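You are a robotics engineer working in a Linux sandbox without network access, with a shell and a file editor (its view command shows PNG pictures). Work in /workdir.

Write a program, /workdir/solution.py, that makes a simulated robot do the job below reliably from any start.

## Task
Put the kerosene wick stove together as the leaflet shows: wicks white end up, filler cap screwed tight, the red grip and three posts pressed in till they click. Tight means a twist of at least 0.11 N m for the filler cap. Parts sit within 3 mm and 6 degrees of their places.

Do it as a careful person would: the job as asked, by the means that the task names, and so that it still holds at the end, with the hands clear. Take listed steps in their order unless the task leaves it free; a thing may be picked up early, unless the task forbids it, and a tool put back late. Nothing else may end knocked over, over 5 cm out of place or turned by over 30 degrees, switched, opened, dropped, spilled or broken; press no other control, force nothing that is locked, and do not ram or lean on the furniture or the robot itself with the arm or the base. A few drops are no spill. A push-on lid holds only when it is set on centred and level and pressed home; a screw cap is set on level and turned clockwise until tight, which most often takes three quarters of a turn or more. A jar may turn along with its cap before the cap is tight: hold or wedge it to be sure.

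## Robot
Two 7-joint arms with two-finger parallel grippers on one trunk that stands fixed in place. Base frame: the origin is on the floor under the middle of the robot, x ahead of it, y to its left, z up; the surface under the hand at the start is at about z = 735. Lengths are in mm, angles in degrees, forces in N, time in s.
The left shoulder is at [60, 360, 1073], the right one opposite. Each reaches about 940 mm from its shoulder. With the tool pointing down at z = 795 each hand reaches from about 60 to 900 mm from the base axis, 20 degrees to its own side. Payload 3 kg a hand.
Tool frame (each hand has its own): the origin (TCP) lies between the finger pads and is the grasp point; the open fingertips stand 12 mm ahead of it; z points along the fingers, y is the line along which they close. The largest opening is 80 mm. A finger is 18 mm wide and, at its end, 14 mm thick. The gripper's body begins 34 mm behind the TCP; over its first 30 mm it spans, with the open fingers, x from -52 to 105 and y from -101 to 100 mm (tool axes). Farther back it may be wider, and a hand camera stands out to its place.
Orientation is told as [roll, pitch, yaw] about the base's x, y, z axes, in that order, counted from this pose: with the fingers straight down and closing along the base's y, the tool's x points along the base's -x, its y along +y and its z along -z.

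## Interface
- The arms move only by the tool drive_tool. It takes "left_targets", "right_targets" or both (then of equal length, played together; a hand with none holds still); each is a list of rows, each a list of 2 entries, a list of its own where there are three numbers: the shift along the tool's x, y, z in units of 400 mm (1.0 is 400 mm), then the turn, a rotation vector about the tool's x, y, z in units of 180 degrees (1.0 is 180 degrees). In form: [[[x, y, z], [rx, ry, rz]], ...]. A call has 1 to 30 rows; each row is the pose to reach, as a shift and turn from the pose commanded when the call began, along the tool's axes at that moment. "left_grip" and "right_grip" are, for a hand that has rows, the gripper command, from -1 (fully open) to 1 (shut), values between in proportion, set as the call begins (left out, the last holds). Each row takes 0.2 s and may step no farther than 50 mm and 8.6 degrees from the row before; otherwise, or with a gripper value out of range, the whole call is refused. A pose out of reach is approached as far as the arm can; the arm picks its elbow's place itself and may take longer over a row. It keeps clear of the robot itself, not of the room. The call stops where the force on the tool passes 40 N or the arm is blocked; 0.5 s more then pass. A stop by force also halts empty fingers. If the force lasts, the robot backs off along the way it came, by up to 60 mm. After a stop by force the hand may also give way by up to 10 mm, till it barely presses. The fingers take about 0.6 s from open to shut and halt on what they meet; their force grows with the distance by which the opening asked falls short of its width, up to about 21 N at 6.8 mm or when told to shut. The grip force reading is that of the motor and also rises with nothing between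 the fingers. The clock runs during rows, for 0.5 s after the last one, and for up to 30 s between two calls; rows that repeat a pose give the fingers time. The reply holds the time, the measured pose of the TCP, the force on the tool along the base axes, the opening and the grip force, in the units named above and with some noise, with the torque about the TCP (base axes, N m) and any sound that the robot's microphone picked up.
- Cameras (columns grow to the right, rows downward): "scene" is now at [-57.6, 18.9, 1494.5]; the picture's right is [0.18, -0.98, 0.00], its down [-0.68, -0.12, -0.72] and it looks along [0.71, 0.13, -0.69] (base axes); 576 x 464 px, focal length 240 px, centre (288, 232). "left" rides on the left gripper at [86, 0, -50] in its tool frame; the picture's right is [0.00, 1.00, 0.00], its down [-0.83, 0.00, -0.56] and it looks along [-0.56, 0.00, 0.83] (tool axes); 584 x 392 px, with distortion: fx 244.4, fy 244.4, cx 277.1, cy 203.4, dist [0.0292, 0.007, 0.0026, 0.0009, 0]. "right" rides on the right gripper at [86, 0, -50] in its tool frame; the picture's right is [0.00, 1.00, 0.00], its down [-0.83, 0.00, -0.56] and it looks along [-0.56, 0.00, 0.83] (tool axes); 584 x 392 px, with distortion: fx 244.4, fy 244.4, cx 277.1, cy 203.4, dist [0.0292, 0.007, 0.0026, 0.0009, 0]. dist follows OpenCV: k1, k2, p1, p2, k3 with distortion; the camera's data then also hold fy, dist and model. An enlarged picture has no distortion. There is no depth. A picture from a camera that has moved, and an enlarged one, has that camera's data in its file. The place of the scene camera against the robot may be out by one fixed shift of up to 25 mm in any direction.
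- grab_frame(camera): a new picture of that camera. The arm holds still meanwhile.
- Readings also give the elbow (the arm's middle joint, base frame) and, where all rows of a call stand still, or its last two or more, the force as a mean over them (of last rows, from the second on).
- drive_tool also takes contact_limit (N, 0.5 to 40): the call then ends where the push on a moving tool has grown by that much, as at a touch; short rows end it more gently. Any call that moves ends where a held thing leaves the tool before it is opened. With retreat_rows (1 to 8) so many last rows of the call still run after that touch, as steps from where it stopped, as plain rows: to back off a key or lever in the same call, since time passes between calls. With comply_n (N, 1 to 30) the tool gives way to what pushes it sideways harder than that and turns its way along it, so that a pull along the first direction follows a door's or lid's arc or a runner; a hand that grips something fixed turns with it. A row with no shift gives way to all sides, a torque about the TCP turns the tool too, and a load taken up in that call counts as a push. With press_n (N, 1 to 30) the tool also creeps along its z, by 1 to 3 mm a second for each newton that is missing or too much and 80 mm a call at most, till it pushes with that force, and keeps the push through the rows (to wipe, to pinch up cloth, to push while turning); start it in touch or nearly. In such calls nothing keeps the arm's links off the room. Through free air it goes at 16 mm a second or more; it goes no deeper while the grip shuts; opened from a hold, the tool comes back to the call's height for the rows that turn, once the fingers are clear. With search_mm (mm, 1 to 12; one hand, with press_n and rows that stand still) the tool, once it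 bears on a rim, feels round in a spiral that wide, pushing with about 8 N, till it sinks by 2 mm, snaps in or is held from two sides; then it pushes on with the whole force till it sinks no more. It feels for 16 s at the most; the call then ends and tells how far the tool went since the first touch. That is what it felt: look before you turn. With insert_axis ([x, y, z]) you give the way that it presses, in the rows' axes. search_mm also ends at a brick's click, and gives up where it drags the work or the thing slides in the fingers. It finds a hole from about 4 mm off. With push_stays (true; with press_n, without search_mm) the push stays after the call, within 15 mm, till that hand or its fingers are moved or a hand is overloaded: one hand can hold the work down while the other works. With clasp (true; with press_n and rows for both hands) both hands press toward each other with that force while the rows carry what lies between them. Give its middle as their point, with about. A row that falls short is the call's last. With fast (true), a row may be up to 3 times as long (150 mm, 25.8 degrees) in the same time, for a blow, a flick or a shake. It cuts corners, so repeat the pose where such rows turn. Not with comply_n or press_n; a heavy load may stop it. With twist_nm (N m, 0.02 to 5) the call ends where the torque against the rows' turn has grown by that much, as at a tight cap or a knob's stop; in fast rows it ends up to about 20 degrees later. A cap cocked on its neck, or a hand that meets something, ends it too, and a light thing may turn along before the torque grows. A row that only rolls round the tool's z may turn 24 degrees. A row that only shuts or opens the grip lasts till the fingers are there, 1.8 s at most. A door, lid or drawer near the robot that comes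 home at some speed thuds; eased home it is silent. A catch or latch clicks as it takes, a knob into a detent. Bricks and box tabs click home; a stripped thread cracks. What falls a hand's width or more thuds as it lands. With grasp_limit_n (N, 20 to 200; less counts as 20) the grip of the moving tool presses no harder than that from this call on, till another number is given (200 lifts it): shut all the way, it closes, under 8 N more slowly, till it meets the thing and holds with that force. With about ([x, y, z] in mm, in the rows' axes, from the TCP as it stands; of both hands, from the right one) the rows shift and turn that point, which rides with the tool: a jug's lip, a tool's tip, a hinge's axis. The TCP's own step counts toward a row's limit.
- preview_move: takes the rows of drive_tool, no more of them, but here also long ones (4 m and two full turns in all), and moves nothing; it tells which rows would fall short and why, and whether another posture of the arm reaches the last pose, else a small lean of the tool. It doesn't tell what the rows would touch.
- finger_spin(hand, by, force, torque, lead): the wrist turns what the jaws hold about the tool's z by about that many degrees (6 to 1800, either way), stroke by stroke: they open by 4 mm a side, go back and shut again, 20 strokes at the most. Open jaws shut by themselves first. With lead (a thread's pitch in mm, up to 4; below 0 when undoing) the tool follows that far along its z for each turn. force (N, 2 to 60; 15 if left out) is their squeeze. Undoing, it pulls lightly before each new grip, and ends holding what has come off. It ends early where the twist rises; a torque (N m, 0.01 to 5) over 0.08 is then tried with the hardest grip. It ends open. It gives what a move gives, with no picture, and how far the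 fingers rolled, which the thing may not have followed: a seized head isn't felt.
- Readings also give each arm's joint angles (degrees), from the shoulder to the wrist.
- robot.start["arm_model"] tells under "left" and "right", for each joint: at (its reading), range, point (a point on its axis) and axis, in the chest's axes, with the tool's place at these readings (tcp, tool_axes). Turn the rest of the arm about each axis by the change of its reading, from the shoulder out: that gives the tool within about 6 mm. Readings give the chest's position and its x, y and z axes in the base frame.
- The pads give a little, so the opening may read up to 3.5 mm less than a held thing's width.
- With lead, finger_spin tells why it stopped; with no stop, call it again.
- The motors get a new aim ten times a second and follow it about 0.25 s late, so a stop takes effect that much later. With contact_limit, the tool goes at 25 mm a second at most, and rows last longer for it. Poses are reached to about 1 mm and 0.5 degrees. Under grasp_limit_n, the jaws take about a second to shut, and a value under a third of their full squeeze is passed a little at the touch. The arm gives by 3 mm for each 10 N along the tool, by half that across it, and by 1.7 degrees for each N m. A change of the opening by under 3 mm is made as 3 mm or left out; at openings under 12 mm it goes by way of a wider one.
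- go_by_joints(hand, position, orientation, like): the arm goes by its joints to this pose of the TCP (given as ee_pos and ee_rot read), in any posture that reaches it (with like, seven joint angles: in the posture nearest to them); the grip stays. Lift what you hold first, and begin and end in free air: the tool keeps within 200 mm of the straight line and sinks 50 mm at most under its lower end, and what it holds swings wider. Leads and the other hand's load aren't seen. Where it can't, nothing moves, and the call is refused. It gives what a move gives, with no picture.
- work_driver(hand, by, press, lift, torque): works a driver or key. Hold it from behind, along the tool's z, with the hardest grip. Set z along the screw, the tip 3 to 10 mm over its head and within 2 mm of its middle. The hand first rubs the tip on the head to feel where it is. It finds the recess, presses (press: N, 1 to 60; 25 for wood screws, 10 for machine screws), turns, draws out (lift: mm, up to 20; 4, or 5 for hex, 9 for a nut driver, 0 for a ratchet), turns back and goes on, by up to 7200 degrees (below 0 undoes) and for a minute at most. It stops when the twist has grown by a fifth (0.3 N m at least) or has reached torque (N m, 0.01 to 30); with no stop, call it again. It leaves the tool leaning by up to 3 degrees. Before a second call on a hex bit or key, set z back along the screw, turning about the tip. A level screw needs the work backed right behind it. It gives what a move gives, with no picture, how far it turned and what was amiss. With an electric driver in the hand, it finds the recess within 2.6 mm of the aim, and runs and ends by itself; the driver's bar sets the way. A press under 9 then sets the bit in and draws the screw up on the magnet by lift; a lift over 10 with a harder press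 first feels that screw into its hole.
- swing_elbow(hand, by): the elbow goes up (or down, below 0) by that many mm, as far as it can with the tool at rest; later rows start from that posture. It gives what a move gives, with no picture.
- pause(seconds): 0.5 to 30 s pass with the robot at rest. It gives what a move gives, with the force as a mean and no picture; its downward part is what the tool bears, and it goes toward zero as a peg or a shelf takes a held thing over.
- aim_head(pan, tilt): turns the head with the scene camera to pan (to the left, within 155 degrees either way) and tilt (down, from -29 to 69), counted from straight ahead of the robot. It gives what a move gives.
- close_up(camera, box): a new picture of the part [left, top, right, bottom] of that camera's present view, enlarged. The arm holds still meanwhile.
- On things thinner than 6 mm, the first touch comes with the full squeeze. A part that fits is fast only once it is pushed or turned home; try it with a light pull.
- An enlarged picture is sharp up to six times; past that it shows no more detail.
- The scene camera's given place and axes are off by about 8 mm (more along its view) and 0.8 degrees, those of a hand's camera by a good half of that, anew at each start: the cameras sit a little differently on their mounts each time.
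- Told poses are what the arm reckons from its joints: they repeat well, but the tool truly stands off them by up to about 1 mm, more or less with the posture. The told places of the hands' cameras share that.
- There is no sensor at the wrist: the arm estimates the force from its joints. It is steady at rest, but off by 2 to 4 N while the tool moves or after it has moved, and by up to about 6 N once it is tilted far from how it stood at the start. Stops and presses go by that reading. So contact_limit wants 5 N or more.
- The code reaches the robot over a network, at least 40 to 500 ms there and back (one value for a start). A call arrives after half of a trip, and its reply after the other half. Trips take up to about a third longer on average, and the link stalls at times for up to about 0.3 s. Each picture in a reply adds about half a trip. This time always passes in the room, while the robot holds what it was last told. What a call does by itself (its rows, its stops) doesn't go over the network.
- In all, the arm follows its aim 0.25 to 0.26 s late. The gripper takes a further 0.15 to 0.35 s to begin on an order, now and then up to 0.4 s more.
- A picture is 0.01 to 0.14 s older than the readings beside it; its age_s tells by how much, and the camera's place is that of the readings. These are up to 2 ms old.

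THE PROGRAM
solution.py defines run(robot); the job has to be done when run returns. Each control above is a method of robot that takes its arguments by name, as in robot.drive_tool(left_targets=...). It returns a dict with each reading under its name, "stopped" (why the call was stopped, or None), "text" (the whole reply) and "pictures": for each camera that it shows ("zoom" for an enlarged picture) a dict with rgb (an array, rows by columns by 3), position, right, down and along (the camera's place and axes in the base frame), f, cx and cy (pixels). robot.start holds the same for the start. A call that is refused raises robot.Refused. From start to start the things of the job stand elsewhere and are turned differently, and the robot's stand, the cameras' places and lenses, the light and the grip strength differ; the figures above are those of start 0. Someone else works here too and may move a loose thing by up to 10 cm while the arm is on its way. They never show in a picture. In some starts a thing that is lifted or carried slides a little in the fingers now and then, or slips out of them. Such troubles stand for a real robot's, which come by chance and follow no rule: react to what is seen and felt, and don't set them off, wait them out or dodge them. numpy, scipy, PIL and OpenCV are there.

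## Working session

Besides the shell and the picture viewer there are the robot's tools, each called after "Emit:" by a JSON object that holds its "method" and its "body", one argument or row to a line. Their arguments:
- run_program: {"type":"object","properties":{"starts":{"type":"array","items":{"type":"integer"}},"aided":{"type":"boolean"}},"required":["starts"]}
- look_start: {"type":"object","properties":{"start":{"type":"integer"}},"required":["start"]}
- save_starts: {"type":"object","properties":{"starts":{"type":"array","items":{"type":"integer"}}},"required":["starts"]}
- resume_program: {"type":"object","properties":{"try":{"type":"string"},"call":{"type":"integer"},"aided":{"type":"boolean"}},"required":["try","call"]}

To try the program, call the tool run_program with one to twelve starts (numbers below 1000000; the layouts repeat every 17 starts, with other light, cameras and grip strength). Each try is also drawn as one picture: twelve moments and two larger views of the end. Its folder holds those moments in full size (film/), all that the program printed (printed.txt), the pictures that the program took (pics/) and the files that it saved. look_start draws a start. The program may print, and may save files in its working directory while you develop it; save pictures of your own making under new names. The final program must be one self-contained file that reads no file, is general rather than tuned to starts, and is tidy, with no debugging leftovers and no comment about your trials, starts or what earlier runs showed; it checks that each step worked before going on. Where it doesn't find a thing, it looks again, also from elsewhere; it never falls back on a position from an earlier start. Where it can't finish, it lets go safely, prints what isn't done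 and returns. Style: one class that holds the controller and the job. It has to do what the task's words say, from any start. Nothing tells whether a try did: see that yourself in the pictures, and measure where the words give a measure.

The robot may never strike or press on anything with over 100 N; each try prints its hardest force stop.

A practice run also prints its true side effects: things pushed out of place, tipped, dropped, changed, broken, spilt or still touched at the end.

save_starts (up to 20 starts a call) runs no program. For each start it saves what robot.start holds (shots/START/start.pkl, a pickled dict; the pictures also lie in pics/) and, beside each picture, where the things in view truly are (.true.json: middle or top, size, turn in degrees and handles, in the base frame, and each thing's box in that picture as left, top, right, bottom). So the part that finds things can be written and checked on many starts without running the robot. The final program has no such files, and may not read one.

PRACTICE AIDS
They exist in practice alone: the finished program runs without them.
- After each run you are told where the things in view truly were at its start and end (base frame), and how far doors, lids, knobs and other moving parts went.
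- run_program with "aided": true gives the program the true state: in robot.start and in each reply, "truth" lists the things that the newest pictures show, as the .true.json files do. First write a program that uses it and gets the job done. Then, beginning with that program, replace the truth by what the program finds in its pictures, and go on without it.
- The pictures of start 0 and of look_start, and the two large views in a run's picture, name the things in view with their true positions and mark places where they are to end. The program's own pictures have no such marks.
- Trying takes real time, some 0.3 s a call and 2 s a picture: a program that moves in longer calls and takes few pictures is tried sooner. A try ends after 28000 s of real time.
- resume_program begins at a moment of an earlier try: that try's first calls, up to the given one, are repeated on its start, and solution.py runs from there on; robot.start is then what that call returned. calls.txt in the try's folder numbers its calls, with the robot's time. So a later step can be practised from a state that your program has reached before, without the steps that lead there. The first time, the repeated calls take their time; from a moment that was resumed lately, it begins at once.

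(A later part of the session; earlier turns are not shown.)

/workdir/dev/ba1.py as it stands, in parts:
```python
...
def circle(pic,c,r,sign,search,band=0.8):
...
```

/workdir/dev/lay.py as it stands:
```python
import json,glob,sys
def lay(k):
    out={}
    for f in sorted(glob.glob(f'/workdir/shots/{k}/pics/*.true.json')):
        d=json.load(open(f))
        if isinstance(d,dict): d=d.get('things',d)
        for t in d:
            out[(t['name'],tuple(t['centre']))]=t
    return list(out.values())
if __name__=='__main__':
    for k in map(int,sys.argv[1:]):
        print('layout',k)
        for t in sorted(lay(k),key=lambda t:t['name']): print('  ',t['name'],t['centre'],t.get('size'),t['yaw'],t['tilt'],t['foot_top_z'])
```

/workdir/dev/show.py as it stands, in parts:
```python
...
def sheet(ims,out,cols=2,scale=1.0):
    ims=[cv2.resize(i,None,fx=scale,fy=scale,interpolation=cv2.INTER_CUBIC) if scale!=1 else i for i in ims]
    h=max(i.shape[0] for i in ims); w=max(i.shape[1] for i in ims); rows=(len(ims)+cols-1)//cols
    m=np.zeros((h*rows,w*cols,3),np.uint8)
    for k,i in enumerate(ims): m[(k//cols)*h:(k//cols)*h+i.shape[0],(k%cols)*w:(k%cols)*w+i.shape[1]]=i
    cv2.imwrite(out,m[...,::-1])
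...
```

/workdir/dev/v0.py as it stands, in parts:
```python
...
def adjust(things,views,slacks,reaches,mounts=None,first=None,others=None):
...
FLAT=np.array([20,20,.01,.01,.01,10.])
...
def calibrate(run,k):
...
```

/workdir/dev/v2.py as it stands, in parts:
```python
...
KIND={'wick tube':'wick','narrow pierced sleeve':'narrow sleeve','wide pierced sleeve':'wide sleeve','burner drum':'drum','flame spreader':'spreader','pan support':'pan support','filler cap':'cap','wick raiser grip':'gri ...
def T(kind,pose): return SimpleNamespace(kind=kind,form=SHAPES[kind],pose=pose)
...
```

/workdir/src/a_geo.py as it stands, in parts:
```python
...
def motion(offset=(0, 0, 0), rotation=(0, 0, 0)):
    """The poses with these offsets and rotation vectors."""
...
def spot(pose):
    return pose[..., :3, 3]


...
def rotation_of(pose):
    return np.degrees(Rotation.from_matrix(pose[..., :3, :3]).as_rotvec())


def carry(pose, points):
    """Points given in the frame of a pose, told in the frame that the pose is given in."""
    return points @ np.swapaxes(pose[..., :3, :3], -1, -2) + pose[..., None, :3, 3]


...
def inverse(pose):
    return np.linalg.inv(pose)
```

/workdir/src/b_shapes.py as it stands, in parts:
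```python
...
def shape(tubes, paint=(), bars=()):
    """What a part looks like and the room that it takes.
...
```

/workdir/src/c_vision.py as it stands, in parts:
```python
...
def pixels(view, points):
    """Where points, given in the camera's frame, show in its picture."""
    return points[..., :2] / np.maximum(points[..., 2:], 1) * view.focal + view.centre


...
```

```bash
cd /workdir; cat dev/v0.py dev/v2.py dev/collect.py
```

```text
import sys,pickle,time; sys.path.insert(0,'/workdir/dev')
exec(''.join(open(f'/workdir/src/{n}.py').read() for n in ('a_geo','b_shapes','c_vision')))
from lay import lay
from show import sheet,lab
np.set_printoptions(precision=2,suppress=True,linewidth=170)
def mkview(l):
    p=l['pic']; told=np.eye(4); told[:3]=np.c_[p['right'],p['down'],p['along'],p['position']]
    told[:3,:3]=Rotation.from_matrix(told[:3,:3]).as_matrix()
    image=cv2.GaussianBlur(p['rgb'].astype(np.float32),(0,0),0.7); clear=np.zeros(image.shape[:2],np.float32); clear[3:-3,3:-3]=1
    return SimpleNamespace(hand=l['cam'],tag=l['tag'],told=told,camera=told.copy(),focal=p['f'],centre=np.array([p['cx'],p['cy']],np.float32)-.5,image=image,clear=clear,field=edge_field(image),rgb=p['rgb'])
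def soft(view,mm,depth):
    return np.dstack([cv2.GaussianBlur(view.field,(0,0),max(mm*view.focal/depth,.5)),view.clear])
def hunt(thing,view,span,step,yaws=(0,)):
    d=np.arange(-span,span+.01,step); g=grid(d,d,yaws); poses=motion(np.c_[g[:,:2],0*g[:,0]])@thing.pose@turn(Z,g[:,2])
    s,c=support(thing.form,poses,view,soft(view,step/2.5,length(spot(view.camera)-spot(thing.pose))))
    k=np.argmax(s/(c+10)); return poses[k],(s/(c+10))[k]
def adjust(things,views,slacks,reaches,mounts=None,first=None,others=None):
    n=len(things); hands=list(mounts or ()); sig=np.concatenate(list(slacks)+[[5,5,5,.5,.5,.5]]*len(hands)); total=np.zeros(len(sig))
    for k,h in enumerate(hands): total[6*(n+k):6*(n+k)+6]=np.r_[spot(mounts[h]),rotation_of(mounts[h])]
    for it,reach in enumerate(reaches):
        found=[(i,v,match(t if it or first is None else SimpleNamespace(form=t.form,pose=first[j]),v,others or things,reach)) for i,t in enumerate(things) for j,v in enumerate(views)]
        for inner in range(4):
            A=np.diag(1/sig**2); b=total/sig**2
            for i,v,f in found:
                e,jt,jc=misfit(f,things[i],v); J=np.zeros((len(e),len(sig))); J[:,6*i:6*i+6]=jt
                if v.hand in hands: k=n+hands.index(v.hand); J[:,6*k:6*k+6]=jc
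                sc=reach*.4 if (it or first is None or inner>1) else 50
                w=f.strength/(1+(e/sc)**2)/0.7**2
                A+=J.T@(J*w[:,None]); b+=J.T@(w*e)
            d=-np.linalg.solve(A,b); total+=d; d=d.reshape(-1,6)
            for t,s in zip(things,d): t.pose=t.pose@motion(s[:3],s[3:])
            for h,s in zip(hands,d[n:]): mounts[h]=mounts[h]@motion(s[:3],s[3:])
            for v in views:
                if v.hand in hands: v.camera=v.told@mounts[v.hand]
    return found
FLAT=np.array([20,20,.01,.01,.01,10.])
def board(k):
    post=max([t['centre'] for t in lay(k%17) if 'post' in t['name']],key=lambda c:c[1]); return np.array([post[0]+70,post[1]+265,BOARD])
def calibrate(run,k):
    L=pickle.load(open(run+'/log.pkl','rb')); V=[mkview(l) for l in L]
    tank=SimpleNamespace(kind='tank',form=SHAPES['tank'],pose=motion(board(k)+[62.5,0,0]))
    mounts={'left':np.eye(4),'right':np.eye(4)}; tv=[v for v in V if v.tag=='tank']; first=[]
    for v in tv:
        p,s=hunt(tank,v,20,2); p,s=hunt(SimpleNamespace(form=tank.form,pose=p),v,2,.7,(-1,0,1))
        t=SimpleNamespace(form=tank.form,pose=p); adjust([t],[v],[[5,5,5,1,1,2]],(2,1.2,.8)); first.append(t.pose)
    found=adjust([tank],tv,[FLAT],(.8,1.2,.9,.8),mounts,first)
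    for v in V: v.camera=v.told@mounts[v.hand]
    return V,tank,mounts,found
def draw(v,things,scale=1):
    im=cv2.resize(np.ascontiguousarray(v.rgb),None,fx=scale,fy=scale,interpolation=cv2.INTER_CUBIC)
    for t in things:
        f=match(t,v,things,1); uv=(pixels(v,carry(inverse(v.camera)@t.pose,f.points))+.5)*scale-.5
        for p,s in zip(uv,f.strength): cv2.circle(im,tuple(np.round(p*16).astype(int)),16,(255,0,255) if s>.5 else (0,255,255),-1,cv2.LINE_AA,4)
    return im
if __name__=='__main__':
    rows={}; form=SHAPES['tank']
    for k in range(12):
        t0=time.time(); V,tank,mounts,found=calibrate(f'runs/015_start{k}',k)
        es=[]
        for i,v,f in found:
            e,jt,_=misfit(f,tank,v); es.append(np.median(abs(e[f.strength>.5])))
            pts=outline(form,np.zeros((1,3)))[0][0]
            for p,ee,j,s in zip(f.points,e,jt,f.strength):
                m=np.argmin(length(pts-p)); c=form.centres[m]; key=(round(float(length(c[:2]))),round(float(c[2]),1),round(float(form.radii[m]),1)); w=np.r_[form.ways[m],0]
                if s>.5: rows.setdefault(key,[]).append([j[:3]@w,j[2],j[:3]@unit(c*[1,1,0]),-ee])
        print(k,(spot(tank.pose)-board(k)),rotation_of(tank.pose)[2].round(2),*[np.r_[spot(m),rotation_of(m)] for m in mounts.values()],np.array(es),round(time.time()-t0,1))
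        if k==3: sheet([draw(v,[tank],1.3) for v in V if v.tag=='tank'][1:5],'tmp/a.png',2)
    from scipy.optimize import least_squares
    for key,r in rows.items():
        r=np.array(r); s=least_squares(lambda x:np.r_[r[:,:3]@x-r[:,3],x*.01],np.zeros(3),loss='cauchy',f_scale=.2); print(key,len(r),'dr dz dR',s.x,np.median(abs(s.fun)).round(2))
exec(open('/workdir/dev/v0.py').read().split("if __name__")[0])
from scipy.optimize import least_squares
KIND={'wick tube':'wick','narrow pierced sleeve':'narrow sleeve','wide pierced sleeve':'wide sleeve','burner drum':'drum','flame spreader':'spreader','pan support':'pan support','filler cap':'cap','wick raiser grip':'grip','stove post':'post'}
def T(kind,pose): return SimpleNamespace(kind=kind,form=SHAPES[kind],pose=pose)
def prepare(k):
    V,tank,mounts,_=calibrate(f'runs/015_start{k}',k)
    rack=T('rack',motion(board(k)))
    tv=[v for v in V if v.tag!='x']
    for v in V:
        if v.hand=='right' and v.tag!='tank':
            p,s=hunt(rack,v,12,1); v.first=p
    things=[tank,rack]
    adjust(things,V,[FLAT,FLAT],(4,3,2,1.2,.8),mounts)
    for t in lay(k):
        if t['tilt']<2 and t['name'] in KIND and t['name']!='pan support':
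            things.append(T(KIND[t['name']],motion([*t['centre'][:2],BOARD if t['foot_top_z'][0]>741 else TABLE]))); things[-1].true=spot(things[-1].pose).copy()
    found=adjust(things,V,[FLAT]*len(things),(2,1.2,.9),mounts)
    return V,things,mounts,found
if __name__=='__main__':
    rows={}; cols={}; errs={}
    for k in range(12):
        V,things,mounts,found=prepare(k)
        print(k,spot(things[0].pose)-board(k),spot(things[1].pose)-board(k),*[np.r_[spot(m),rotation_of(m)] for m in mounts.values()])
        for t in things[2:]: errs.setdefault(t.kind,[]).append((spot(t.pose)-t.true)[:2])
        for i,v,f in found:
            t=things[i]; form=t.form
            if i==0 or not len(f.points): continue
            e,jt,_=misfit(f,t,v); pts=outline(form,spot(inverse(t.pose)@v.camera)[None])[0][0]
            for p,ee,j,s in zip(f.points,e,jt,f.strength):
                m=np.argmin(length(pts-p)); c=form.centres[m]; side=form.faces[m]==0; key=(t.kind,'side' if side else round(float(c[2]),1),round(abs(float(form.radii[m])),1)); w=unit(p-c)
                rows.setdefault(key,[]).append([j[:3]@w,j[2]*(not side),-ee,s])
        P={'wick':{'brass':[(0,0,z) for z in (8,14,20)],'white':[(0,0,46)]},'cap':{'cap':[(0,0,17.5),(6,0,17.5),(0,0,8)]},'grip':{'red':[(0,0,19),(0,0,8)]},'spreader':{'spr':polar(20,SIXTHS,9)},'drum':{'drum':polar(64,SIXTHS,60)},'rack':{'rack':[(-140,-170,25),(-140,-250,25),(-125,-170,12),(-155,-250,12)],'board':[(-160,0,0),(-150,300,0),(0,130,0),(-105,-380,0)],'table':[(-210,0,-12),(-210,-300,-12)]}}
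        for t in things:
            for n,p in P.get(t.kind,{}).items():
                for v in V:
                    uv=pixels(v,carry(inverse(v.camera)@t.pose,np.array(p,float))); ok=sample(v.clear,uv)>.99
                    cols.setdefault(n,[]).extend(sample(v.image,uv)[ok])
        if k==5: sheet([draw(V[i],things,1.3) for i in (2,11,16,17)],'tmp/a.png',2)
    for key,r in rows.items():
        r=np.array(r); g=r[r[:,3]>.5]; s=least_squares(lambda x:np.r_[g[:,:2]@x-g[:,2],x*.1],np.zeros(2),loss='cauchy',f_scale=.3); print(key,len(r),round(len(g)/len(r),2),'dr dz',s.x,np.median(abs(s.fun)).round(2))
    for n,e in errs.items(): print(n,np.mean(e,0),np.std(e,0),np.abs(e).max())
    im=np.full((700,1400,3),255,np.uint8); pal=[(200,120,0),(0,200,200),(255,200,0),(255,0,0),(60,60,60),(0,0,200),(0,160,0),(200,0,200),(120,160,255)]
    for (n,c),col in zip(cols.items(),pal):
        c=np.array(c)+4; a=np.log(c[:,0]/c[:,1]); b=np.log(c[:,1]/c[:,2]); I=c.max(1); cv2.putText(im,n,(5,15+15*list(cols).index(n)),0,.5,col,2)
        for x,y,i in zip(a,b,I): cv2.circle(im,(int(250+x*220),int(450-y*220)),1,col,-1); cv2.circle(im,(int(750+i*2.4),int(450-y*220)),1,col,-1)
    for g in (-.5,0,.5,1,1.5): cv2.line(im,(0,int(450-g*220)),(1400,int(450-g*220)),(200,200,200)); cv2.line(im,(int(250+g*220),0),(int(250+g*220),700),(200,200,200))
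    cv2.imwrite('tmp/b.png',im[...,::-1])
import sys,os
sys.path.insert(0,'/workdir/dev')
from lib import *
SH={'left':np.array([60,360,1073.]),'right':np.array([60,-360,1073.])}
def reach(h,p,R):
    z=R[:,2]; F=p-207*z-SH[h]; u=unit(F-z*(F@z)); return np.linalg.norm(F-88*u)
def view(b,h,P,bear,slant,dist,half,tag):
    want=np.array([np.cos(np.radians(bear))*np.sin(np.radians(slant)),np.sin(np.radians(bear))*np.sin(np.radians(slant)),-np.cos(np.radians(slant))])
    best=None; az=np.degrees(np.arctan2(*(P-SH[h])[1::-1]))
    for yaw in (range(-180,96,10) if h=='left' else range(-90,181,10)):
        for pitch in (-30,-20,-10,0,10,20):
            R=rpy(0,pitch,yaw+az)
            for off in (-22,-11,0):
                a=np.radians(34.2-off); d=R@np.array([-np.sin(a),0,np.cos(a)])
                p=P-d*dist-R@CAMP
                if reach(h,p,R)>700 or p[2]<915 or (p+R@[105,0,-42])[2]<905: continue
                c=np.degrees(np.arccos(d@want))+abs(pitch)*.2+abs(off+11)*.2
                if best is None or c<best[0]: best=(c,p,R,yaw+az,pitch)
    if best is None: print('none',tag); return
    c,p,R,yaw,pitch=best
    p0,_=b.cmd[h]; y0,pi0=b.ang[h]; n=int(max(abs(yaw-y0)+abs(pitch-pi0),1)//100)+1
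    for k in range(1,n+1): b.move(h,p0+(p-p0)*k/n,rpy(0,pi0+(pitch-pi0)*k/n,y0+(yaw-y0)*k/n))
    b.ang[h]=(yaw,pitch)
    cp=campic(b,h); u,v=project(cp,P)[0]; d=(P-cp['position'])@cp['along']
    w=min(cp['f']*half/d,285/2*584/392); hh=w*392/584; u=np.clip(u,w,584-w); v=np.clip(v,hh,285-hh+.01)
    r=b.call('close_up',camera=h,box=[float(x) for x in (u-w,v-hh,u+w,v+hh)])
    b.log.append(dict(tag=tag,cam=h,pic=r['pictures']['zoom'],truth=r.get('truth'),state={k:v for k,v in b.last.items() if k not in('pictures','text','truth')}))
def park(b,h):
    p=np.array([430,500 if h=='left' else -480,1050.]); p0,_=b.cmd[h]; y0,pi0=b.ang[h]; n=int(max(abs(y0)+abs(pi0),1)//100)+1
    for k in range(1,n+1): b.move(h,p0+(p-p0)*k/n,rpy(0,pi0*(1-k/n),y0*(1-k/n)))
    b.ang[h]=(0,0)
def run(robot):
    tolog(); b=Bot(robot); b.ang={'left':(0,0),'right':(0,0)}
    T=tank0(robot)+Z*810; B=T-[62.5,0,50]
    park(b,'right'); h='left'
    for y in (400,270,140,10): view(b,h,B+[-75,y,0],0,23,300,400,'survey')
    for a in ((0,35,340),(0,35,210),(-80,30,260),(80,30,260),(-160,15,240)): view(b,h,T,*a,150,'tank')
    view(b,h,B+[-90,-140,0],-70,20,300,300,'side')
    park(b,h); h='right'
    for y in (-420,-300,-180,-60): view(b,h,B+[-75,y,0],0,23,300,400,'survey')
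    for a in ((30,45,330),(30,40,230)): view(b,h,T,*a,150,'tank')
    view(b,h,B+[-90,-250,0],170,12,290,300,'side')
    view(b,h,B+[-90,-280,0],85,20,290,300,'side')
    view(b,h,B+[-90,-280,0],-85,20,290,300,'side')
    b.save()
```

```bash
cd /workdir; cat dev/lib.py dev/show.py dev/lay.py dev/kin.py dev/lg.sh; python -c "
import sys; sys.path.insert(0,'dev')
from lay import lay
import numpy as np
for t in lay(0): print(t)
"
```

```text
import numpy as np, time, pickle, os
from scipy.spatial.transform import Rotation as Rot
R0=np.diag([-1.,1.,-1.])
def rpy(r,p,y): return Rot.from_euler('xyz',[r,p,y],degrees=True).as_matrix()@R0
def to_rpy(R): return Rot.from_matrix(R@R0).as_euler('xyz',degrees=True)
def unit(v): v=np.asarray(v,float); return v/np.linalg.norm(v)
CAMP=np.array([86.,0,-50.])
CAMR=np.array([[0,1,0],[-0.8269,0,-0.5623],[-0.5623,0,0.8269]]).T
class Bot:
    def __init__(s,robot):
        s.r=robot; s.last=robot.start; s.log=[]; s.cmd={h:s.pose(h) for h in ('left','right')}; s.quiet=False
    def pose(s,h):
        return np.array(s.last[h+'_ee_pos'],float), rpy(*s.last[h+'_ee_rot'])
    def call(s,name,**k):
        t=time.time()
        r=getattr(s.r,name)(**k)
        if 'left_ee_pos' in r: s.last=r
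        s.dt=time.time()-t
        return r
    def rows(s,h,p,R,step=45,turn=8,hold=0):
        p0,Rc=s.cmd[h]
        d=Rc.T@(np.asarray(p,float)-p0); w=Rot.from_matrix(Rc.T@R).as_rotvec(degrees=True)
        n=max(1,int(np.ceil(np.linalg.norm(d)/step)),int(np.ceil(np.linalg.norm(w)/turn)))
        rows=[[(d*(i+1)/n/400).tolist(),(w*(i+1)/n/180).tolist()] for i in range(n)]
        return rows+[rows[-1]]*hold
    def move(s,h,p,R=None,grip=None,step=45,turn=8,hold=0,**k):
        if R is None: R=s.cmd[h][1]
        while True:
            rows=s.rows(h,p,R,step,turn,hold)
            a={h+'_targets':rows[:30]}
            if grip is not None: a[h+'_grip']=grip
            r=s.call('drive_tool',**a,**k)
            p0,Rc=s.cmd[h]; e=rows[:30][-1]
            s.cmd[h]=(p0+Rc@np.array(e[0])*400,Rc@Rot.from_rotvec(np.array(e[1])*np.pi).as_matrix())
            if r['stopped'] or 'press_n' in k or 'comply_n' in k or np.linalg.norm(s.cmd[h][0]-s.pose(h)[0])>15: s.cmd[h]=s.pose(h)
            if len(rows)<=30 or r['stopped']: break
        q,Q=s.pose(h)
        print('move',h,np.round(p,1),np.round(to_rpy(R),1),'err',np.round(q-p,1),np.round(Rot.from_matrix(Q@R.T).as_rotvec(degrees=True),2),'F',r[h+'_ft_force'],'op',r[h+'_opening'],'t',r['time_s'],r['stopped'] or '',extra(r))
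        return r
    def zoom(s,cam,box,tag=''):
        r=s.call('close_up',camera=cam,box=[float(b) for b in box]); p=r['pictures']['zoom']
        s.log.append(dict(tag=tag,cam=cam,pic=p,state={k:v for k,v in s.last.items() if k not in('pictures','text')}))
        return p
    def frame(s,cam,tag=''):
        r=s.call('grab_frame',camera=cam); p=r['pictures'][cam]
        s.log.append(dict(tag=tag,cam=cam,pic=p,state={k:v for k,v in s.last.items() if k not in('pictures','text')}))
        return p
    def save(s,name='log.pkl'): pickle.dump(s.log,open(name,'wb'))
def project(pic,P):
    P=np.atleast_2d(np.asarray(P,float))-pic['position']
    z=P@pic['along']; x=P@pic['right']/z; y=P@pic['down']/z
    if 'dist' in pic:
        k1,k2,p1,p2,k3=pic['dist']; r2=x*x+y*y; k=1+k1*r2+k2*r2**2+k3*r2**3
        x,y=x*k+2*p1*x*y+p2*(r2+2*x*x), y*k+p1*(r2+2*y*y)+2*p2*x*y
    return np.stack([pic['f']*x+pic['cx'],pic.get('fy',pic['f'])*y+pic['cy']],1)
def ray(pic,uv):
    uv=np.atleast_2d(np.asarray(uv,float))
    x=(uv[:,0]-pic['cx'])/pic['f']; y=(uv[:,1]-pic['cy'])/pic.get('fy',pic['f'])
    if 'dist' in pic:
        k1,k2,p1,p2,k3=pic['dist']; x0,y0=x,y
        for _ in range(10):
            r2=x*x+y*y; k=1+k1*r2+k2*r2**2+k3*r2**3
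            x,y=(x0-2*p1*x*y-p2*(r2+2*x*x))/k,(y0-p1*(r2+2*y*y)-2*p2*x*y)/k
    d=x[:,None]*pic['right']+y[:,None]*pic['down']+pic['along']
    return d/np.linalg.norm(d,axis=1,keepdims=True)
def onplane(pic,uv,z):
    d=ray(pic,uv); return pic['position']+d*((z-pic['position'][2])/d[:,2])[:,None]
def campic(b,h):
    p,R=b.pose(h); s=b.r.start['pictures'][h]; C=R@CAMR
    return dict(position=p+R@CAMP,right=C[:,0],down=C[:,1],along=C[:,2],f=s['f'],cx=s['cx'],cy=s['cy'])
def zoom_at(b,h,P,half,tag=''):
    c=campic(b,h); u,v=project(c,P)[0]; d=(np.asarray(P)-c['position'])@c['along']
    w=c['f']*half/d; hh=w*392/584
    w=min(w,291); hh=w*392/584; u=np.clip(u,w,584-w); v=np.clip(v,hh,392-hh)
    return b.zoom(h,[u-w,v-hh,u+w,v+hh],tag)
def look(b,h,P,dist,R):
    C=R@CAMR; return b.move(h,np.asarray(P,float)-dist*C[:,2]-R@CAMP,R)

def extra(r):
    known=('time_s','left_','right_','chest','head pan','left joints','right joints')
    return ' | '.join(l for l in r['text'].split('\n') if not l.startswith(known) and not l.startswith('stopped'))
def tank0(robot):
    post=max([t['centre'] for t in robot.start['truth'] if 'post' in t['name']],key=lambda c:c[1])
    return np.array([post[0]+130,post[1]+265,0.])
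def pol(r,a,z=0): return np.array([r*np.cos(np.radians(a)),r*np.sin(np.radians(a)),z])
def truth(b,names,cam='scene'):
    r=b.call('grab_frame',camera=cam); out=[t for t in r['truth'] if any(n in t['name'] for n in names)]
    for t in out: print('   T',t['name'],t['centre'],'yaw',t['yaw'],'tilt',t['tilt'],t['foot_top_z'])
    return out
def done():
    print('.'*1500)
def startno(): return int(os.getcwd().split('start')[-1].split('_')[0])
def gw(w): return float(np.clip(1-w/40,-1,1))
V=rpy(0,0,0); Z=np.array([0,0,1.])
def pick(b,h,p,R,w,up=60,**k):
    p=np.asarray(p,float)
    b.move(h,p+Z*up,R,grip=gw(w)); b.move(h,p,R,step=25); b.move(h,p,R,grip=1,**k); b.move(h,p+Z*up,R,step=30)
def inhand(b,h,tag,half=45,dz=10):
    p,R=b.pose(h); return zoom_at(b,h,p+R[:,2]*dz,half,tag)
def show(b,h,r):
    print('   ',b.pose(h)[0],r[h+'_ee_rot'],'F',r[h+'_ft_force'],'M',r[h+'_wrist_torque'],'op',r[h+'_opening'],r[h+'_finger_force'],'t',r['time_s'],r['stopped'],extra(r))
import sys
def tolog():
    sys.stdout=open('log.txt','w',buffering=1)
def rz(a): return Rot.from_euler('z',a,degrees=True).as_matrix()
def tow(b,h,T,T2,width=40,z=811):
    N=T+pol(87,180); N2=T2+pol(87,180)
    b.move(h,N+Z*900,V,grip=gw(width+8)); b.move(h,N+Z*z,V,step=25); b.move(h,N+Z*z,V,grip=1)
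    b.move(h,N2+Z*z,V,step=10); b.move(h,N2+Z*z,V,grip=gw(width+8)); b.move(h,N2+Z*900,V)
def find(b,name,cam='scene'):
    return [t for t in b.call('grab_frame',camera=cam)['truth'] if name in t['name']]
import sys,pickle,numpy as np,cv2
sys.path.insert(0,'/workdir/dev')
from lib import *
def sheet(ims,out,cols=2,scale=1.0):
    ims=[cv2.resize(i,None,fx=scale,fy=scale,interpolation=cv2.INTER_CUBIC) if scale!=1 else i for i in ims]
    h=max(i.shape[0] for i in ims); w=max(i.shape[1] for i in ims); rows=(len(ims)+cols-1)//cols
    m=np.zeros((h*rows,w*cols,3),np.uint8)
    for k,i in enumerate(ims): m[(k//cols)*h:(k//cols)*h+i.shape[0],(k%cols)*w:(k%cols)*w+i.shape[1]]=i
    cv2.imwrite(out,m[...,::-1])
def load(run): return pickle.load(open(run+'/log.pkl','rb'))
def lab(im,t):
    im=np.ascontiguousarray(im).copy(); cv2.putText(im,t,(3,14),cv2.FONT_HERSHEY_SIMPLEX,.5,(255,0,255),1); return im
def rect(pic,o,u,v,ru,rv,s=3,grid=10):
    """resample a picture on the plane o+a*u+b*v"""
    a=np.arange(ru[0],ru[1],1/s); b=np.arange(rv[0],rv[1],1/s); A,B=np.meshgrid(a,b)
    P=np.asarray(o,float)+A.reshape(-1,1)*np.asarray(u,float)+B.reshape(-1,1)*np.asarray(v,float)
    uv=project(pic,P).astype(np.float32).reshape(*A.shape,2)
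    im=cv2.remap(np.ascontiguousarray(pic['rgb']),uv[...,0]-.5,uv[...,1]-.5,cv2.INTER_CUBIC)
    if grid:
        ov=im.copy()
        for g in np.arange(np.ceil(ru[0]/grid)*grid,ru[1],grid):
            x=int(round((g-ru[0])*s)); cv2.line(ov,(x,0),(x,im.shape[0]),(0,255,255),1)
            if g%(2*grid)==0: cv2.putText(im,'%d'%g,(x+1,10),0,.35,(255,0,0),1);cv2.putText(ov,'%d'%g,(x+1,10),0,.35,(255,0,0),1)
        for g in np.arange(np.ceil(rv[0]/grid)*grid,rv[1],grid):
            y=int(round((g-rv[0])*s)); cv2.line(ov,(0,y),(im.shape[1],y),(0,255,255),1)
            if g%(2*grid)==0: cv2.putText(im,'%d'%g,(1,y-1),0,.35,(255,0,0),1);cv2.putText(ov,'%d'%g,(1,y-1),0,.35,(255,0,0),1)
        im=cv2.addWeighted(im,.75,ov,.25,0)
    return im
if __name__=='__main__':
    L=load(sys.argv[1]); idx=[int(a) for a in sys.argv[4:]] or range(len(L))
    sheet([lab(L[i]['pic']['rgb'],f"{i} {L[i]['tag']}") for i in idx],'tmp/a.png',int(sys.argv[2]),float(sys.argv[3]))
import json,glob,sys
def lay(k):
    out={}
    for f in sorted(glob.glob(f'/workdir/shots/{k}/pics/*.true.json')):
        d=json.load(open(f))
        if isinstance(d,dict): d=d.get('things',d)
        for t in d:
            out[(t['name'],tuple(t['centre']))]=t
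    return list(out.values())
if __name__=='__main__':
    for k in map(int,sys.argv[1:]):
        print('layout',k)
        for t in sorted(lay(k),key=lambda t:t['name']): print('  ',t['name'],t['centre'],t.get('size'),t['yaw'],t['tilt'],t['foot_top_z'])
import numpy as np,pickle
from scipy.spatial.transform import Rotation as Rot
def fk(m,q):
    R=np.eye(3); t=np.zeros(3); pts=[];axs=[]
    for a0,p,ax,a in zip(m['at'],m['point'],m['axis'],q):
        p=np.array(p); ax=np.array(ax)/np.linalg.norm(ax)
        pts.append(R@p+t); axs.append(R@ax)
        Q=Rot.from_rotvec(ax*np.radians(a-a0)).as_matrix()
        t=R@(p-Q@p)+t; R=R@Q
    return R@np.array(m['tcp'])+t+[0,0,1073],R@np.array(m['tool_axes']).T,np.array(pts)+[0,0,1073],np.array(axs)
if __name__=='__main__':
    np.set_printoptions(precision=3,suppress=True)
    m=pickle.load(open('shots/0/start.pkl','rb'))['arm_model']
    for h in m:
        print(h,m[h]['range']); 
        for x in fk(m[h],np.zeros(7)): print(x)
#!/bin/bash
for d in "$@"; do echo == $d; grep -v "^move.*t [0-9.]*  $" $d/log.txt | grep -v "^move.*stopped" | sed -e 's/; the commanded pose.*\(got\|one\)//' -e 's/stopped in row \([0-9]*\) ([a-z]* hand): the /stop\1 /' -e 's/on the tool changed by as much as was asked//' | cut -c1-250; done
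{'name': 'wick tube', 'centre': [691.0, -17.0, 770.0], 'size': [12.0, 12.0, 46.0], 'yaw': -178.0, 'tilt': 0, 'foot_top_z': [747.0, 793.0]}
{'name': 'wick tube', 'centre': [615.0, -67.0, 758.0], 'size': [12.0, 12.0, 46.0], 'yaw': 42.0, 'tilt': 0, 'foot_top_z': [735.0, 781.0]}
{'name': 'wick tube', 'centre': [726.0, -90.0, 770.0], 'size': [12.0, 12.0, 46.0], 'yaw': 87.0, 'tilt': 0, 'foot_top_z': [747.0, 793.0]}
{'name': 'wick tube', 'centre': [718.0, -133.0, 770.0], 'size': [12.0, 12.0, 46.0], 'yaw': 162.0, 'tilt': 0, 'foot_top_z': [747.0, 793.0]}
{'name': 'wick tube', 'centre': [667.0, -326.0, 770.0], 'size': [12.0, 12.0, 46.0], 'yaw': 119.0, 'tilt': 0, 'foot_top_z': [747.0, 793.0], 'box': [396, 244, 402, 253]}
{'name': 'wick tube', 'centre': [754.0, -241.0, 770.0], 'size': [12.0, 12.0, 46.0], 'yaw': -4.0, 'tilt': 0, 'foot_top_z': [747.0, 793.0]}
{'name': 'narrow pierced sleeve', 'centre': [807.0, 280.0, 789.0], 'size': [52.0, 50.0, 84.0], 'yaw': -90.0, 'tilt': 0, 'foot_top_z': [747.0, 831.0], 'box': [258, 198, 270, 218]}
{'name': 'wide pierced sleeve', 'centre': [899.0, -297.0, 792.0], 'size': [103.0, 103.0, 90.0], 'yaw': -115.0, 'tilt': 0, 'foot_top_z': [747.0, 837.0], 'box': [373, 196, 401, 224]}
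{'name': 'burner drum', 'centre': [842.0, -125.0, 801.0], 'size': [131.0, 131.0, 108.0], 'yaw': -90.0, 'tilt': 0, 'foot_top_z': [747.0, 855.0], 'box': [335, 194, 368, 229]}
{'name': 'flame spreader', 'centre': [677.0, 240.0, 760.0], 'size': [57.0, 57.0, 27.0], 'yaw': -90.0, 'tilt': 0, 'foot_top_z': [747.0, 774.0], 'box': [260, 228, 273, 237]}
{'name': 'pan support', 'centre': [692.0, 456.0, 757.0], 'size': [177.0, 190.0, 23.0], 'yaw': -80.0, 'tilt': 0, 'foot_top_z': [746.0, 769.0], 'box': [201, 212, 241, 239]}
{'name': 'filler cap', 'centre': [667.0, 175.0, 756.0], 'size': [29.0, 29.0, 18.0], 'yaw': 166.0, 'tilt': 0, 'foot_top_z': [747.0, 764.0], 'box': [277, 232, 283, 239]}
{'name': 'wick raiser grip', 'centre': [662.0, 28.0, 757.0], 'size': [24.0, 24.0, 20.0], 'yaw': -114.0, 'tilt': 0, 'foot_top_z': [747.0, 766.0], 'box': [310, 237, 316, 244]}
{'name': 'stove post', 'centre': [727.0, -175.0, 814.0], 'size': [14.0, 14.0, 134.0], 'yaw': -90.0, 'tilt': 0, 'foot_top_z': [747.0, 881.0], 'box': [359, 214, 368, 235]}
{'name': 'stove post', 'centre': [727.0, -220.0, 814.0], 'size': [14.0, 14.0, 134.0], 'yaw': -90.0, 'tilt': 0, 'foot_top_z': [747.0, 881.0], 'box': [370, 215, 379, 236]}
{'name': 'stove post', 'centre': [727.0, -265.0, 814.0], 'size': [14.0, 14.0, 134.0], 'yaw': -90.0, 'tilt': 0, 'foot_top_z': [747.0, 881.0], 'box': [380, 217, 391, 238]}
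```

View /workdir/start0/pics/000_scene.png

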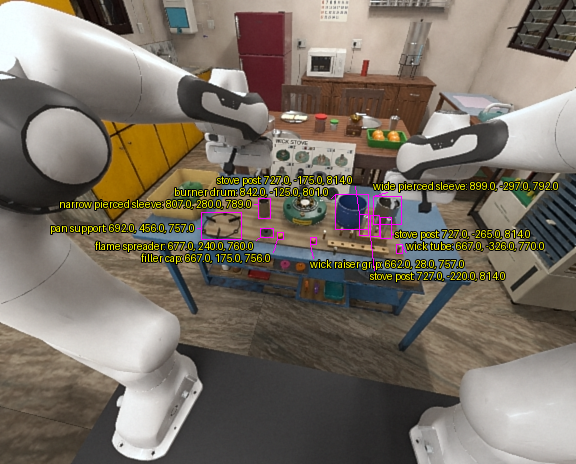

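```bash
cd /workdir; cat > dev/plan_plot.py <<'E'
import sys; sys.path.insert(0,'/workdir/dev')
from lay import lay
import numpy as np, cv2
def board(k):
    post=max([t['centre'] for t in lay(k%17) if 'post' in t['name']],key=lambda c:c[1]); return np.array([post[0]+70,post[1]+265,747.])
ims=[]
S=0.42
for k in range(17):
    im=np.full((int(560*S),int(1250*S),3),255,np.uint8); B=board(k)
    P=lambda x,y:(int((700-y)*S),int((1060-x)*S))
    cv2.rectangle(im,P(B[0]+170,B[1]+440),P(B[0]-170,B[1]-440),(180,200,230),1)
    cv2.rectangle(im,P(B[0]-125,B[1]-131),P(B[0]-155,B[1]-369),(100,120,150),1)
    cv2.rectangle(im,P(B[0]-53,B[1]-245),P(B[0]-87,B[1]-375),(100,120,150),1)
    cv2.circle(im,P(B[0]+62.5,B[1]),int(106*S),(0,140,0),1)
    for s in (360,-360): cv2.circle(im,P(60,s),int(795*S),(220,220,220),1)
    for t in lay(k):
        c=t['centre']; n=t['name']; r={'wick tube':6,'narrow pierced sleeve':26,'wide pierced sleeve':51.5,'burner drum':65.5,'flame spreader':28.5,'pan support':90,'filler cap':14.5,'wick raiser grip':12,'stove post':7}[n]
        col={'wick tube':(0,140,255),'filler cap':(0,200,200),'wick raiser grip':(0,0,255),'burner drum':(255,0,0),'stove post':(0,0,0)}.get(n,(90,90,90))
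        cv2.circle(im,P(*c[:2]),int(r*S+.5),col,-1 if r<15 else 1,cv2.LINE_AA)
        if t['tilt']>2: cv2.putText(im,str(t['tilt']),P(c[0],c[1]-10),0,.3,(200,0,200),1)
    cv2.putText(im,f'{k} {B[:2]}',(2,12),0,.4,(0,0,0),1); ims.append(im)
ims.append(ims[0]*0+255)
cv2.imwrite('tmp/a.png',np.vstack([np.hstack(ims[i:i+3]) for i in range(0,18,3)]))
E
python dev/plan_plot.py; python dev/show.py runs/015_start3 4 0.66 && cp tmp/a.png tmp/b.png; python dev/plan_plot.py
```

```text
(no output)
```

View /workdir/tmp/a.png

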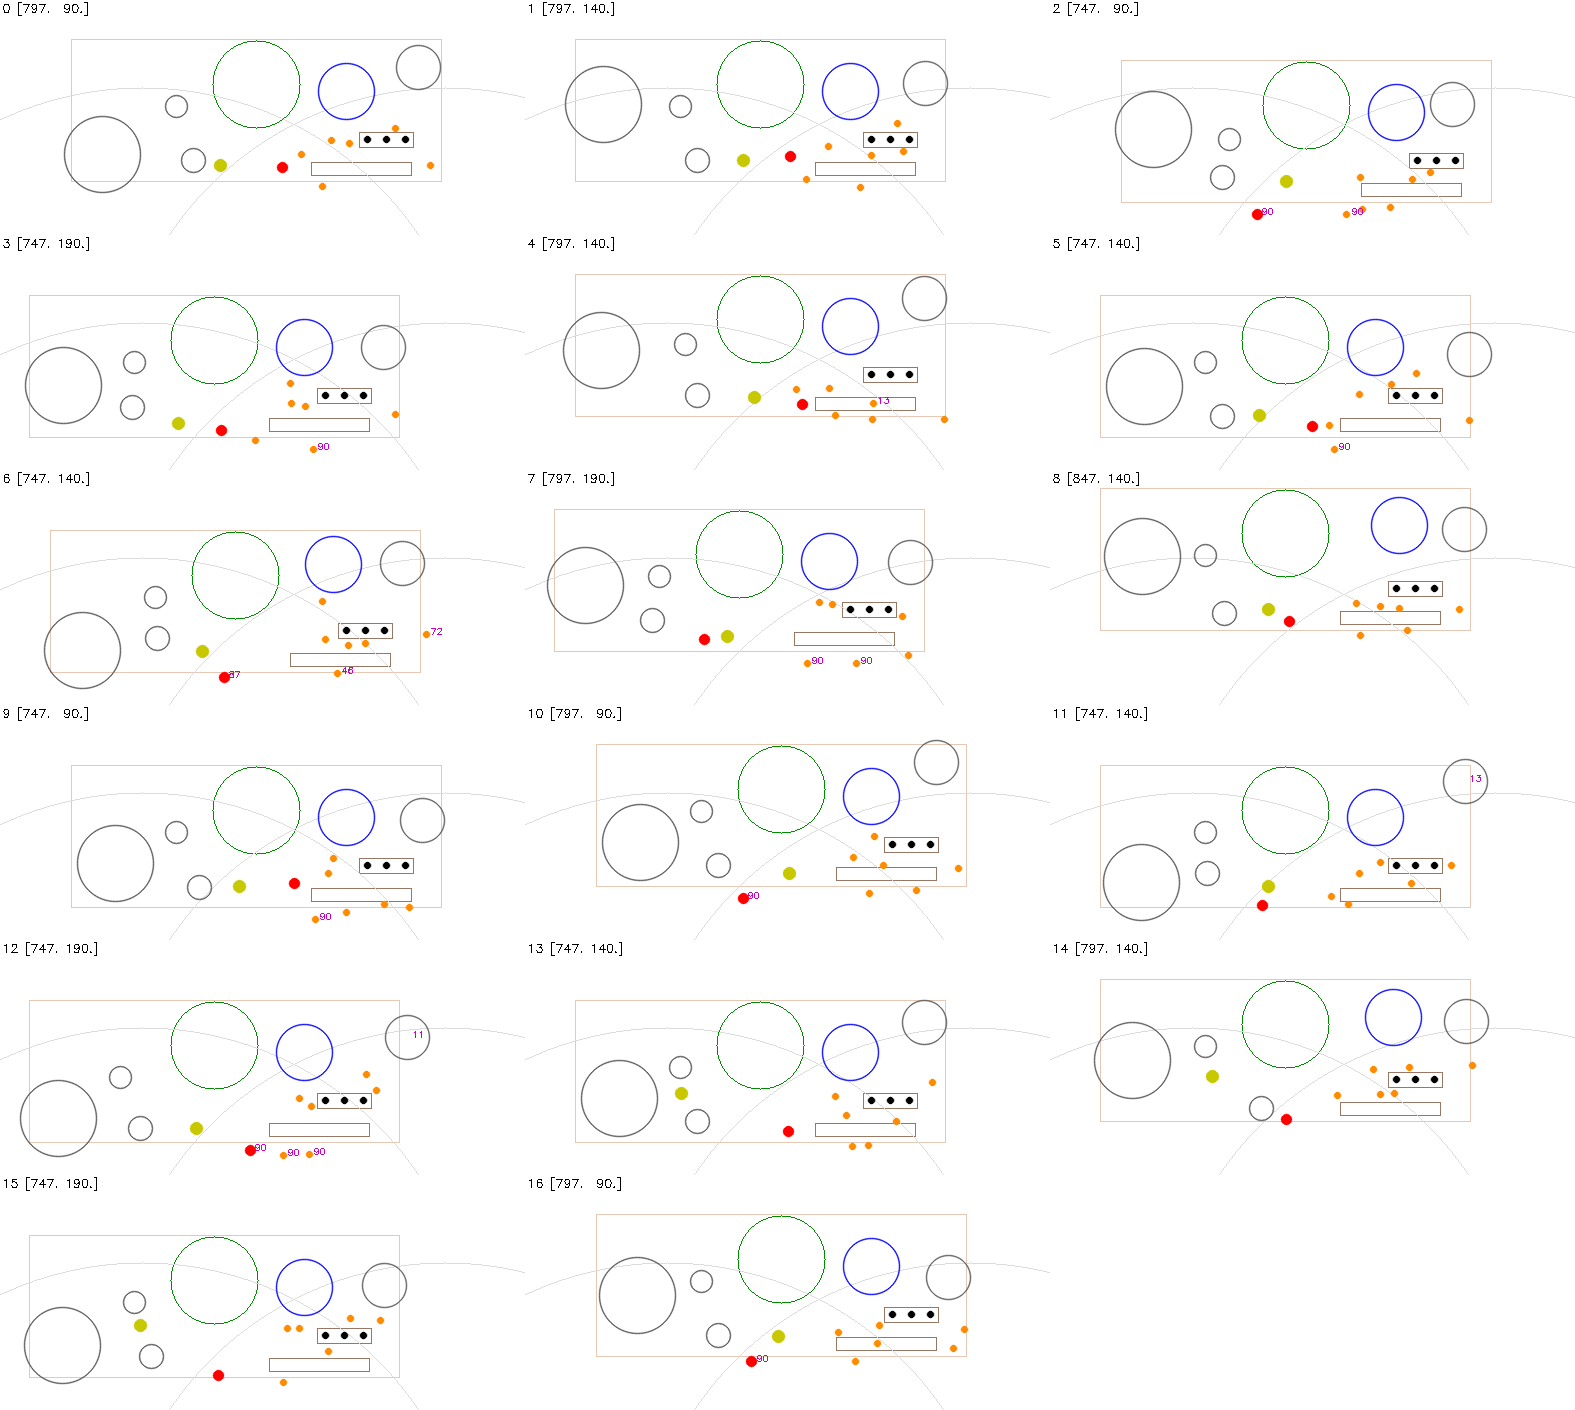

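View /workdir/tmp/b.png

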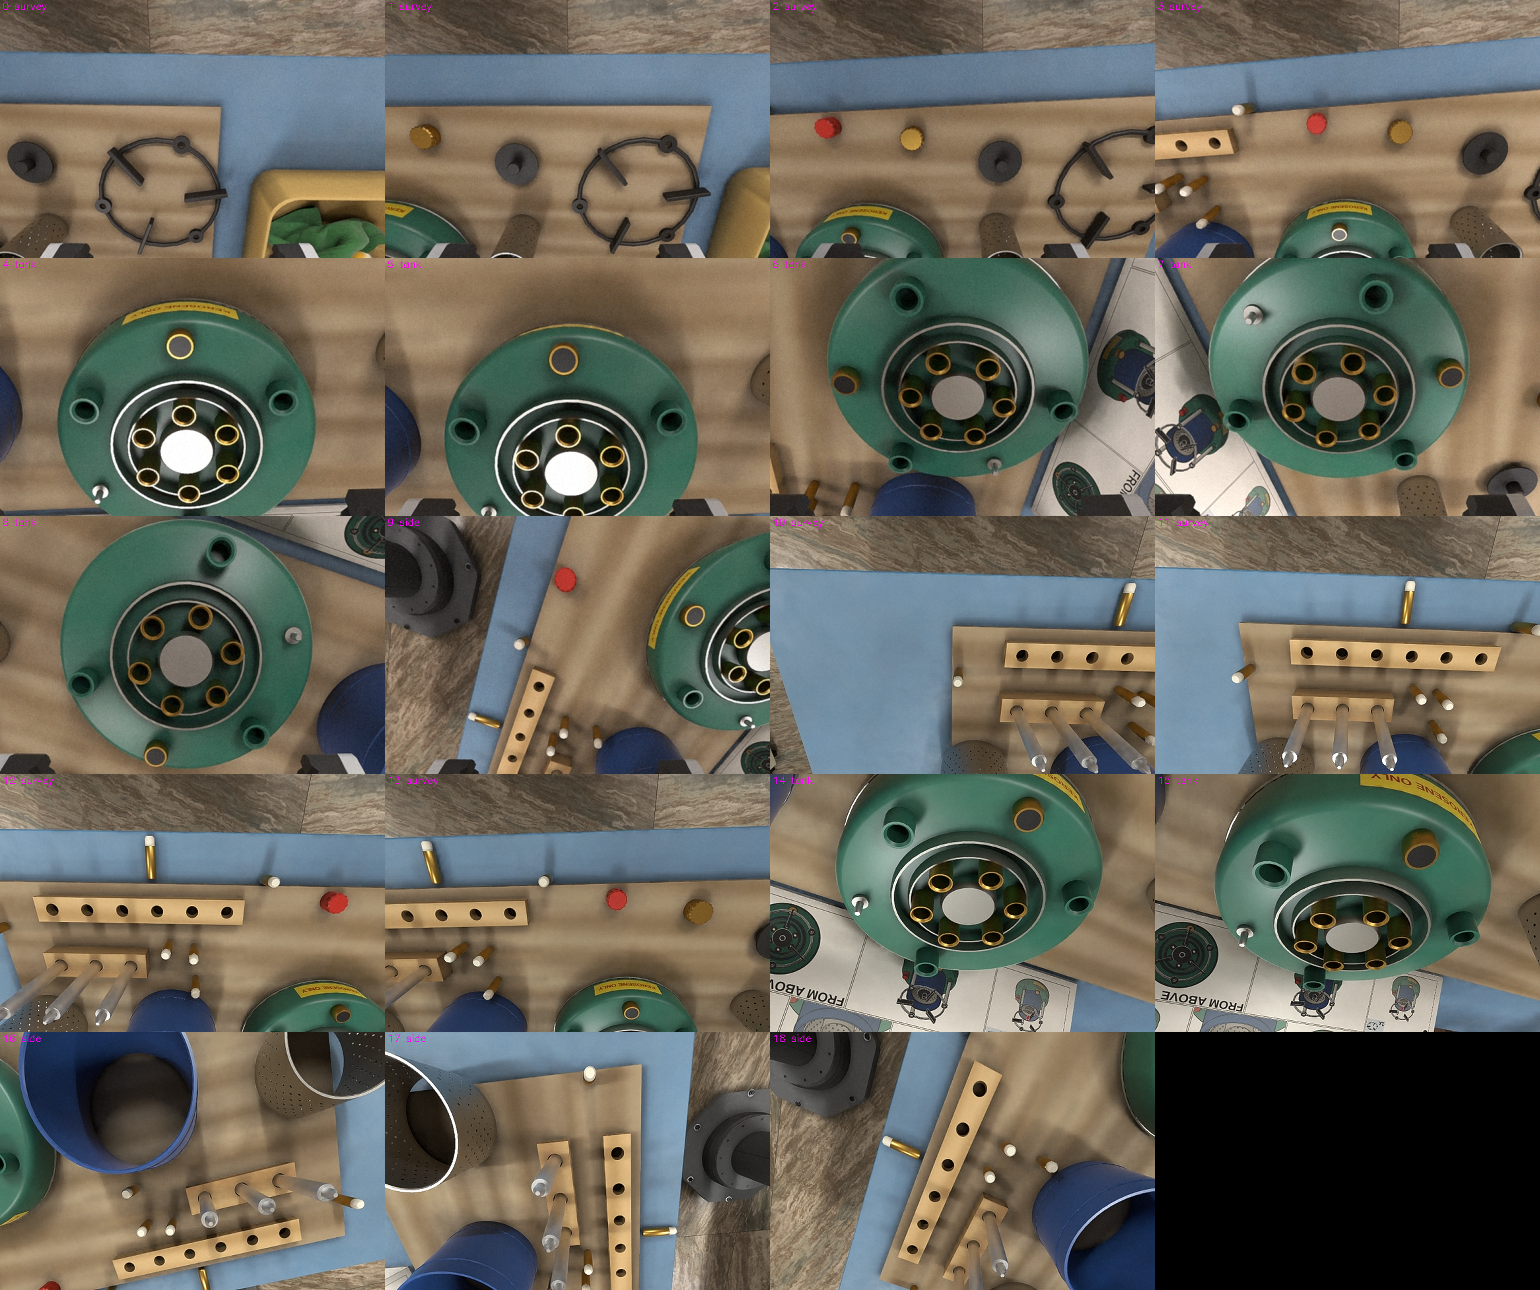

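```bash
cd /workdir; cat > dev/v3.py <<'E'
exec(open('/workdir/dev/v2.py').read().split("if __name__=='__main__':\n    rows={}; cols")[0])
def prep2(k):
    V,tank,mounts,_=calibrate(f'runs/015_start{k}',k)
    things=[tank]
    for t in lay(k):
        if t['tilt']<2 and t['name'] in KIND and t['name']!='pan support':
            things.append(T(KIND[t['name']],motion([*t['centre'][:2],BOARD if t['foot_top_z'][0]>741 else TABLE])))
    adjust(things,V,[FLAT]+[[.5,.5,.01,.01,.01,1]]*(len(things)-1),(5,4,3,2,1.2,.9),mounts)
    return V,things,mounts
def rectv(v,o,ru,rv,s,g=10,u=Y,w=X):
    a=np.arange(ru[0],ru[1],1/s); b=np.arange(rv[0],rv[1],1/s); A,B=np.meshgrid(a,b)
    P=o+A.reshape(-1,1)*u+B.reshape(-1,1)*w
    uv=pixels(v,carry(inverse(v.camera),P)).astype(np.float32).reshape(*A.shape,2)
    im=cv2.remap(np.ascontiguousarray(v.rgb),uv[...,0],uv[...,1],cv2.INTER_CUBIC); ov=im.copy()
    for q in np.arange(np.ceil(ru[0]/g)*g,ru[1],g):
        x=int(round((q-ru[0])*s)); cv2.line(ov,(x,0),(x,im.shape[0]),(0,255,255),1)
        if q%(2*g)==0: [cv2.putText(i,'%d'%q,(x+1,10),0,.35,(255,0,0),1) for i in (im,ov)]
    for q in np.arange(np.ceil(rv[0]/g)*g,rv[1],g):
        y=int(round((q-rv[0])*s)); cv2.line(ov,(0,y),(im.shape[1],y),(0,255,255),1)
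        if q%(2*g)==0: [cv2.putText(i,'%d'%q,(1,y-1),0,.35,(255,0,0),1) for i in (im,ov)]
    return cv2.addWeighted(im,.75,ov,.25,0)
if __name__=='__main__':
    k=3; V,things,mounts=prep2(k); print(*[np.r_[spot(m),rotation_of(m)] for m in mounts.values()])
    sheet([rectv(V[i],board(k)+Z*25,(-390,-110),(-175,-40),2.8) for i in (11,12,16,17,18,10)],'tmp/a.png',2)
E
python dev/v3.py
```

```text
[ 5.13  5.28  0.11  0.04  0.12 -0.16] [-2.2  -2.86  3.08 -0.33 -0.61  0.09]
```

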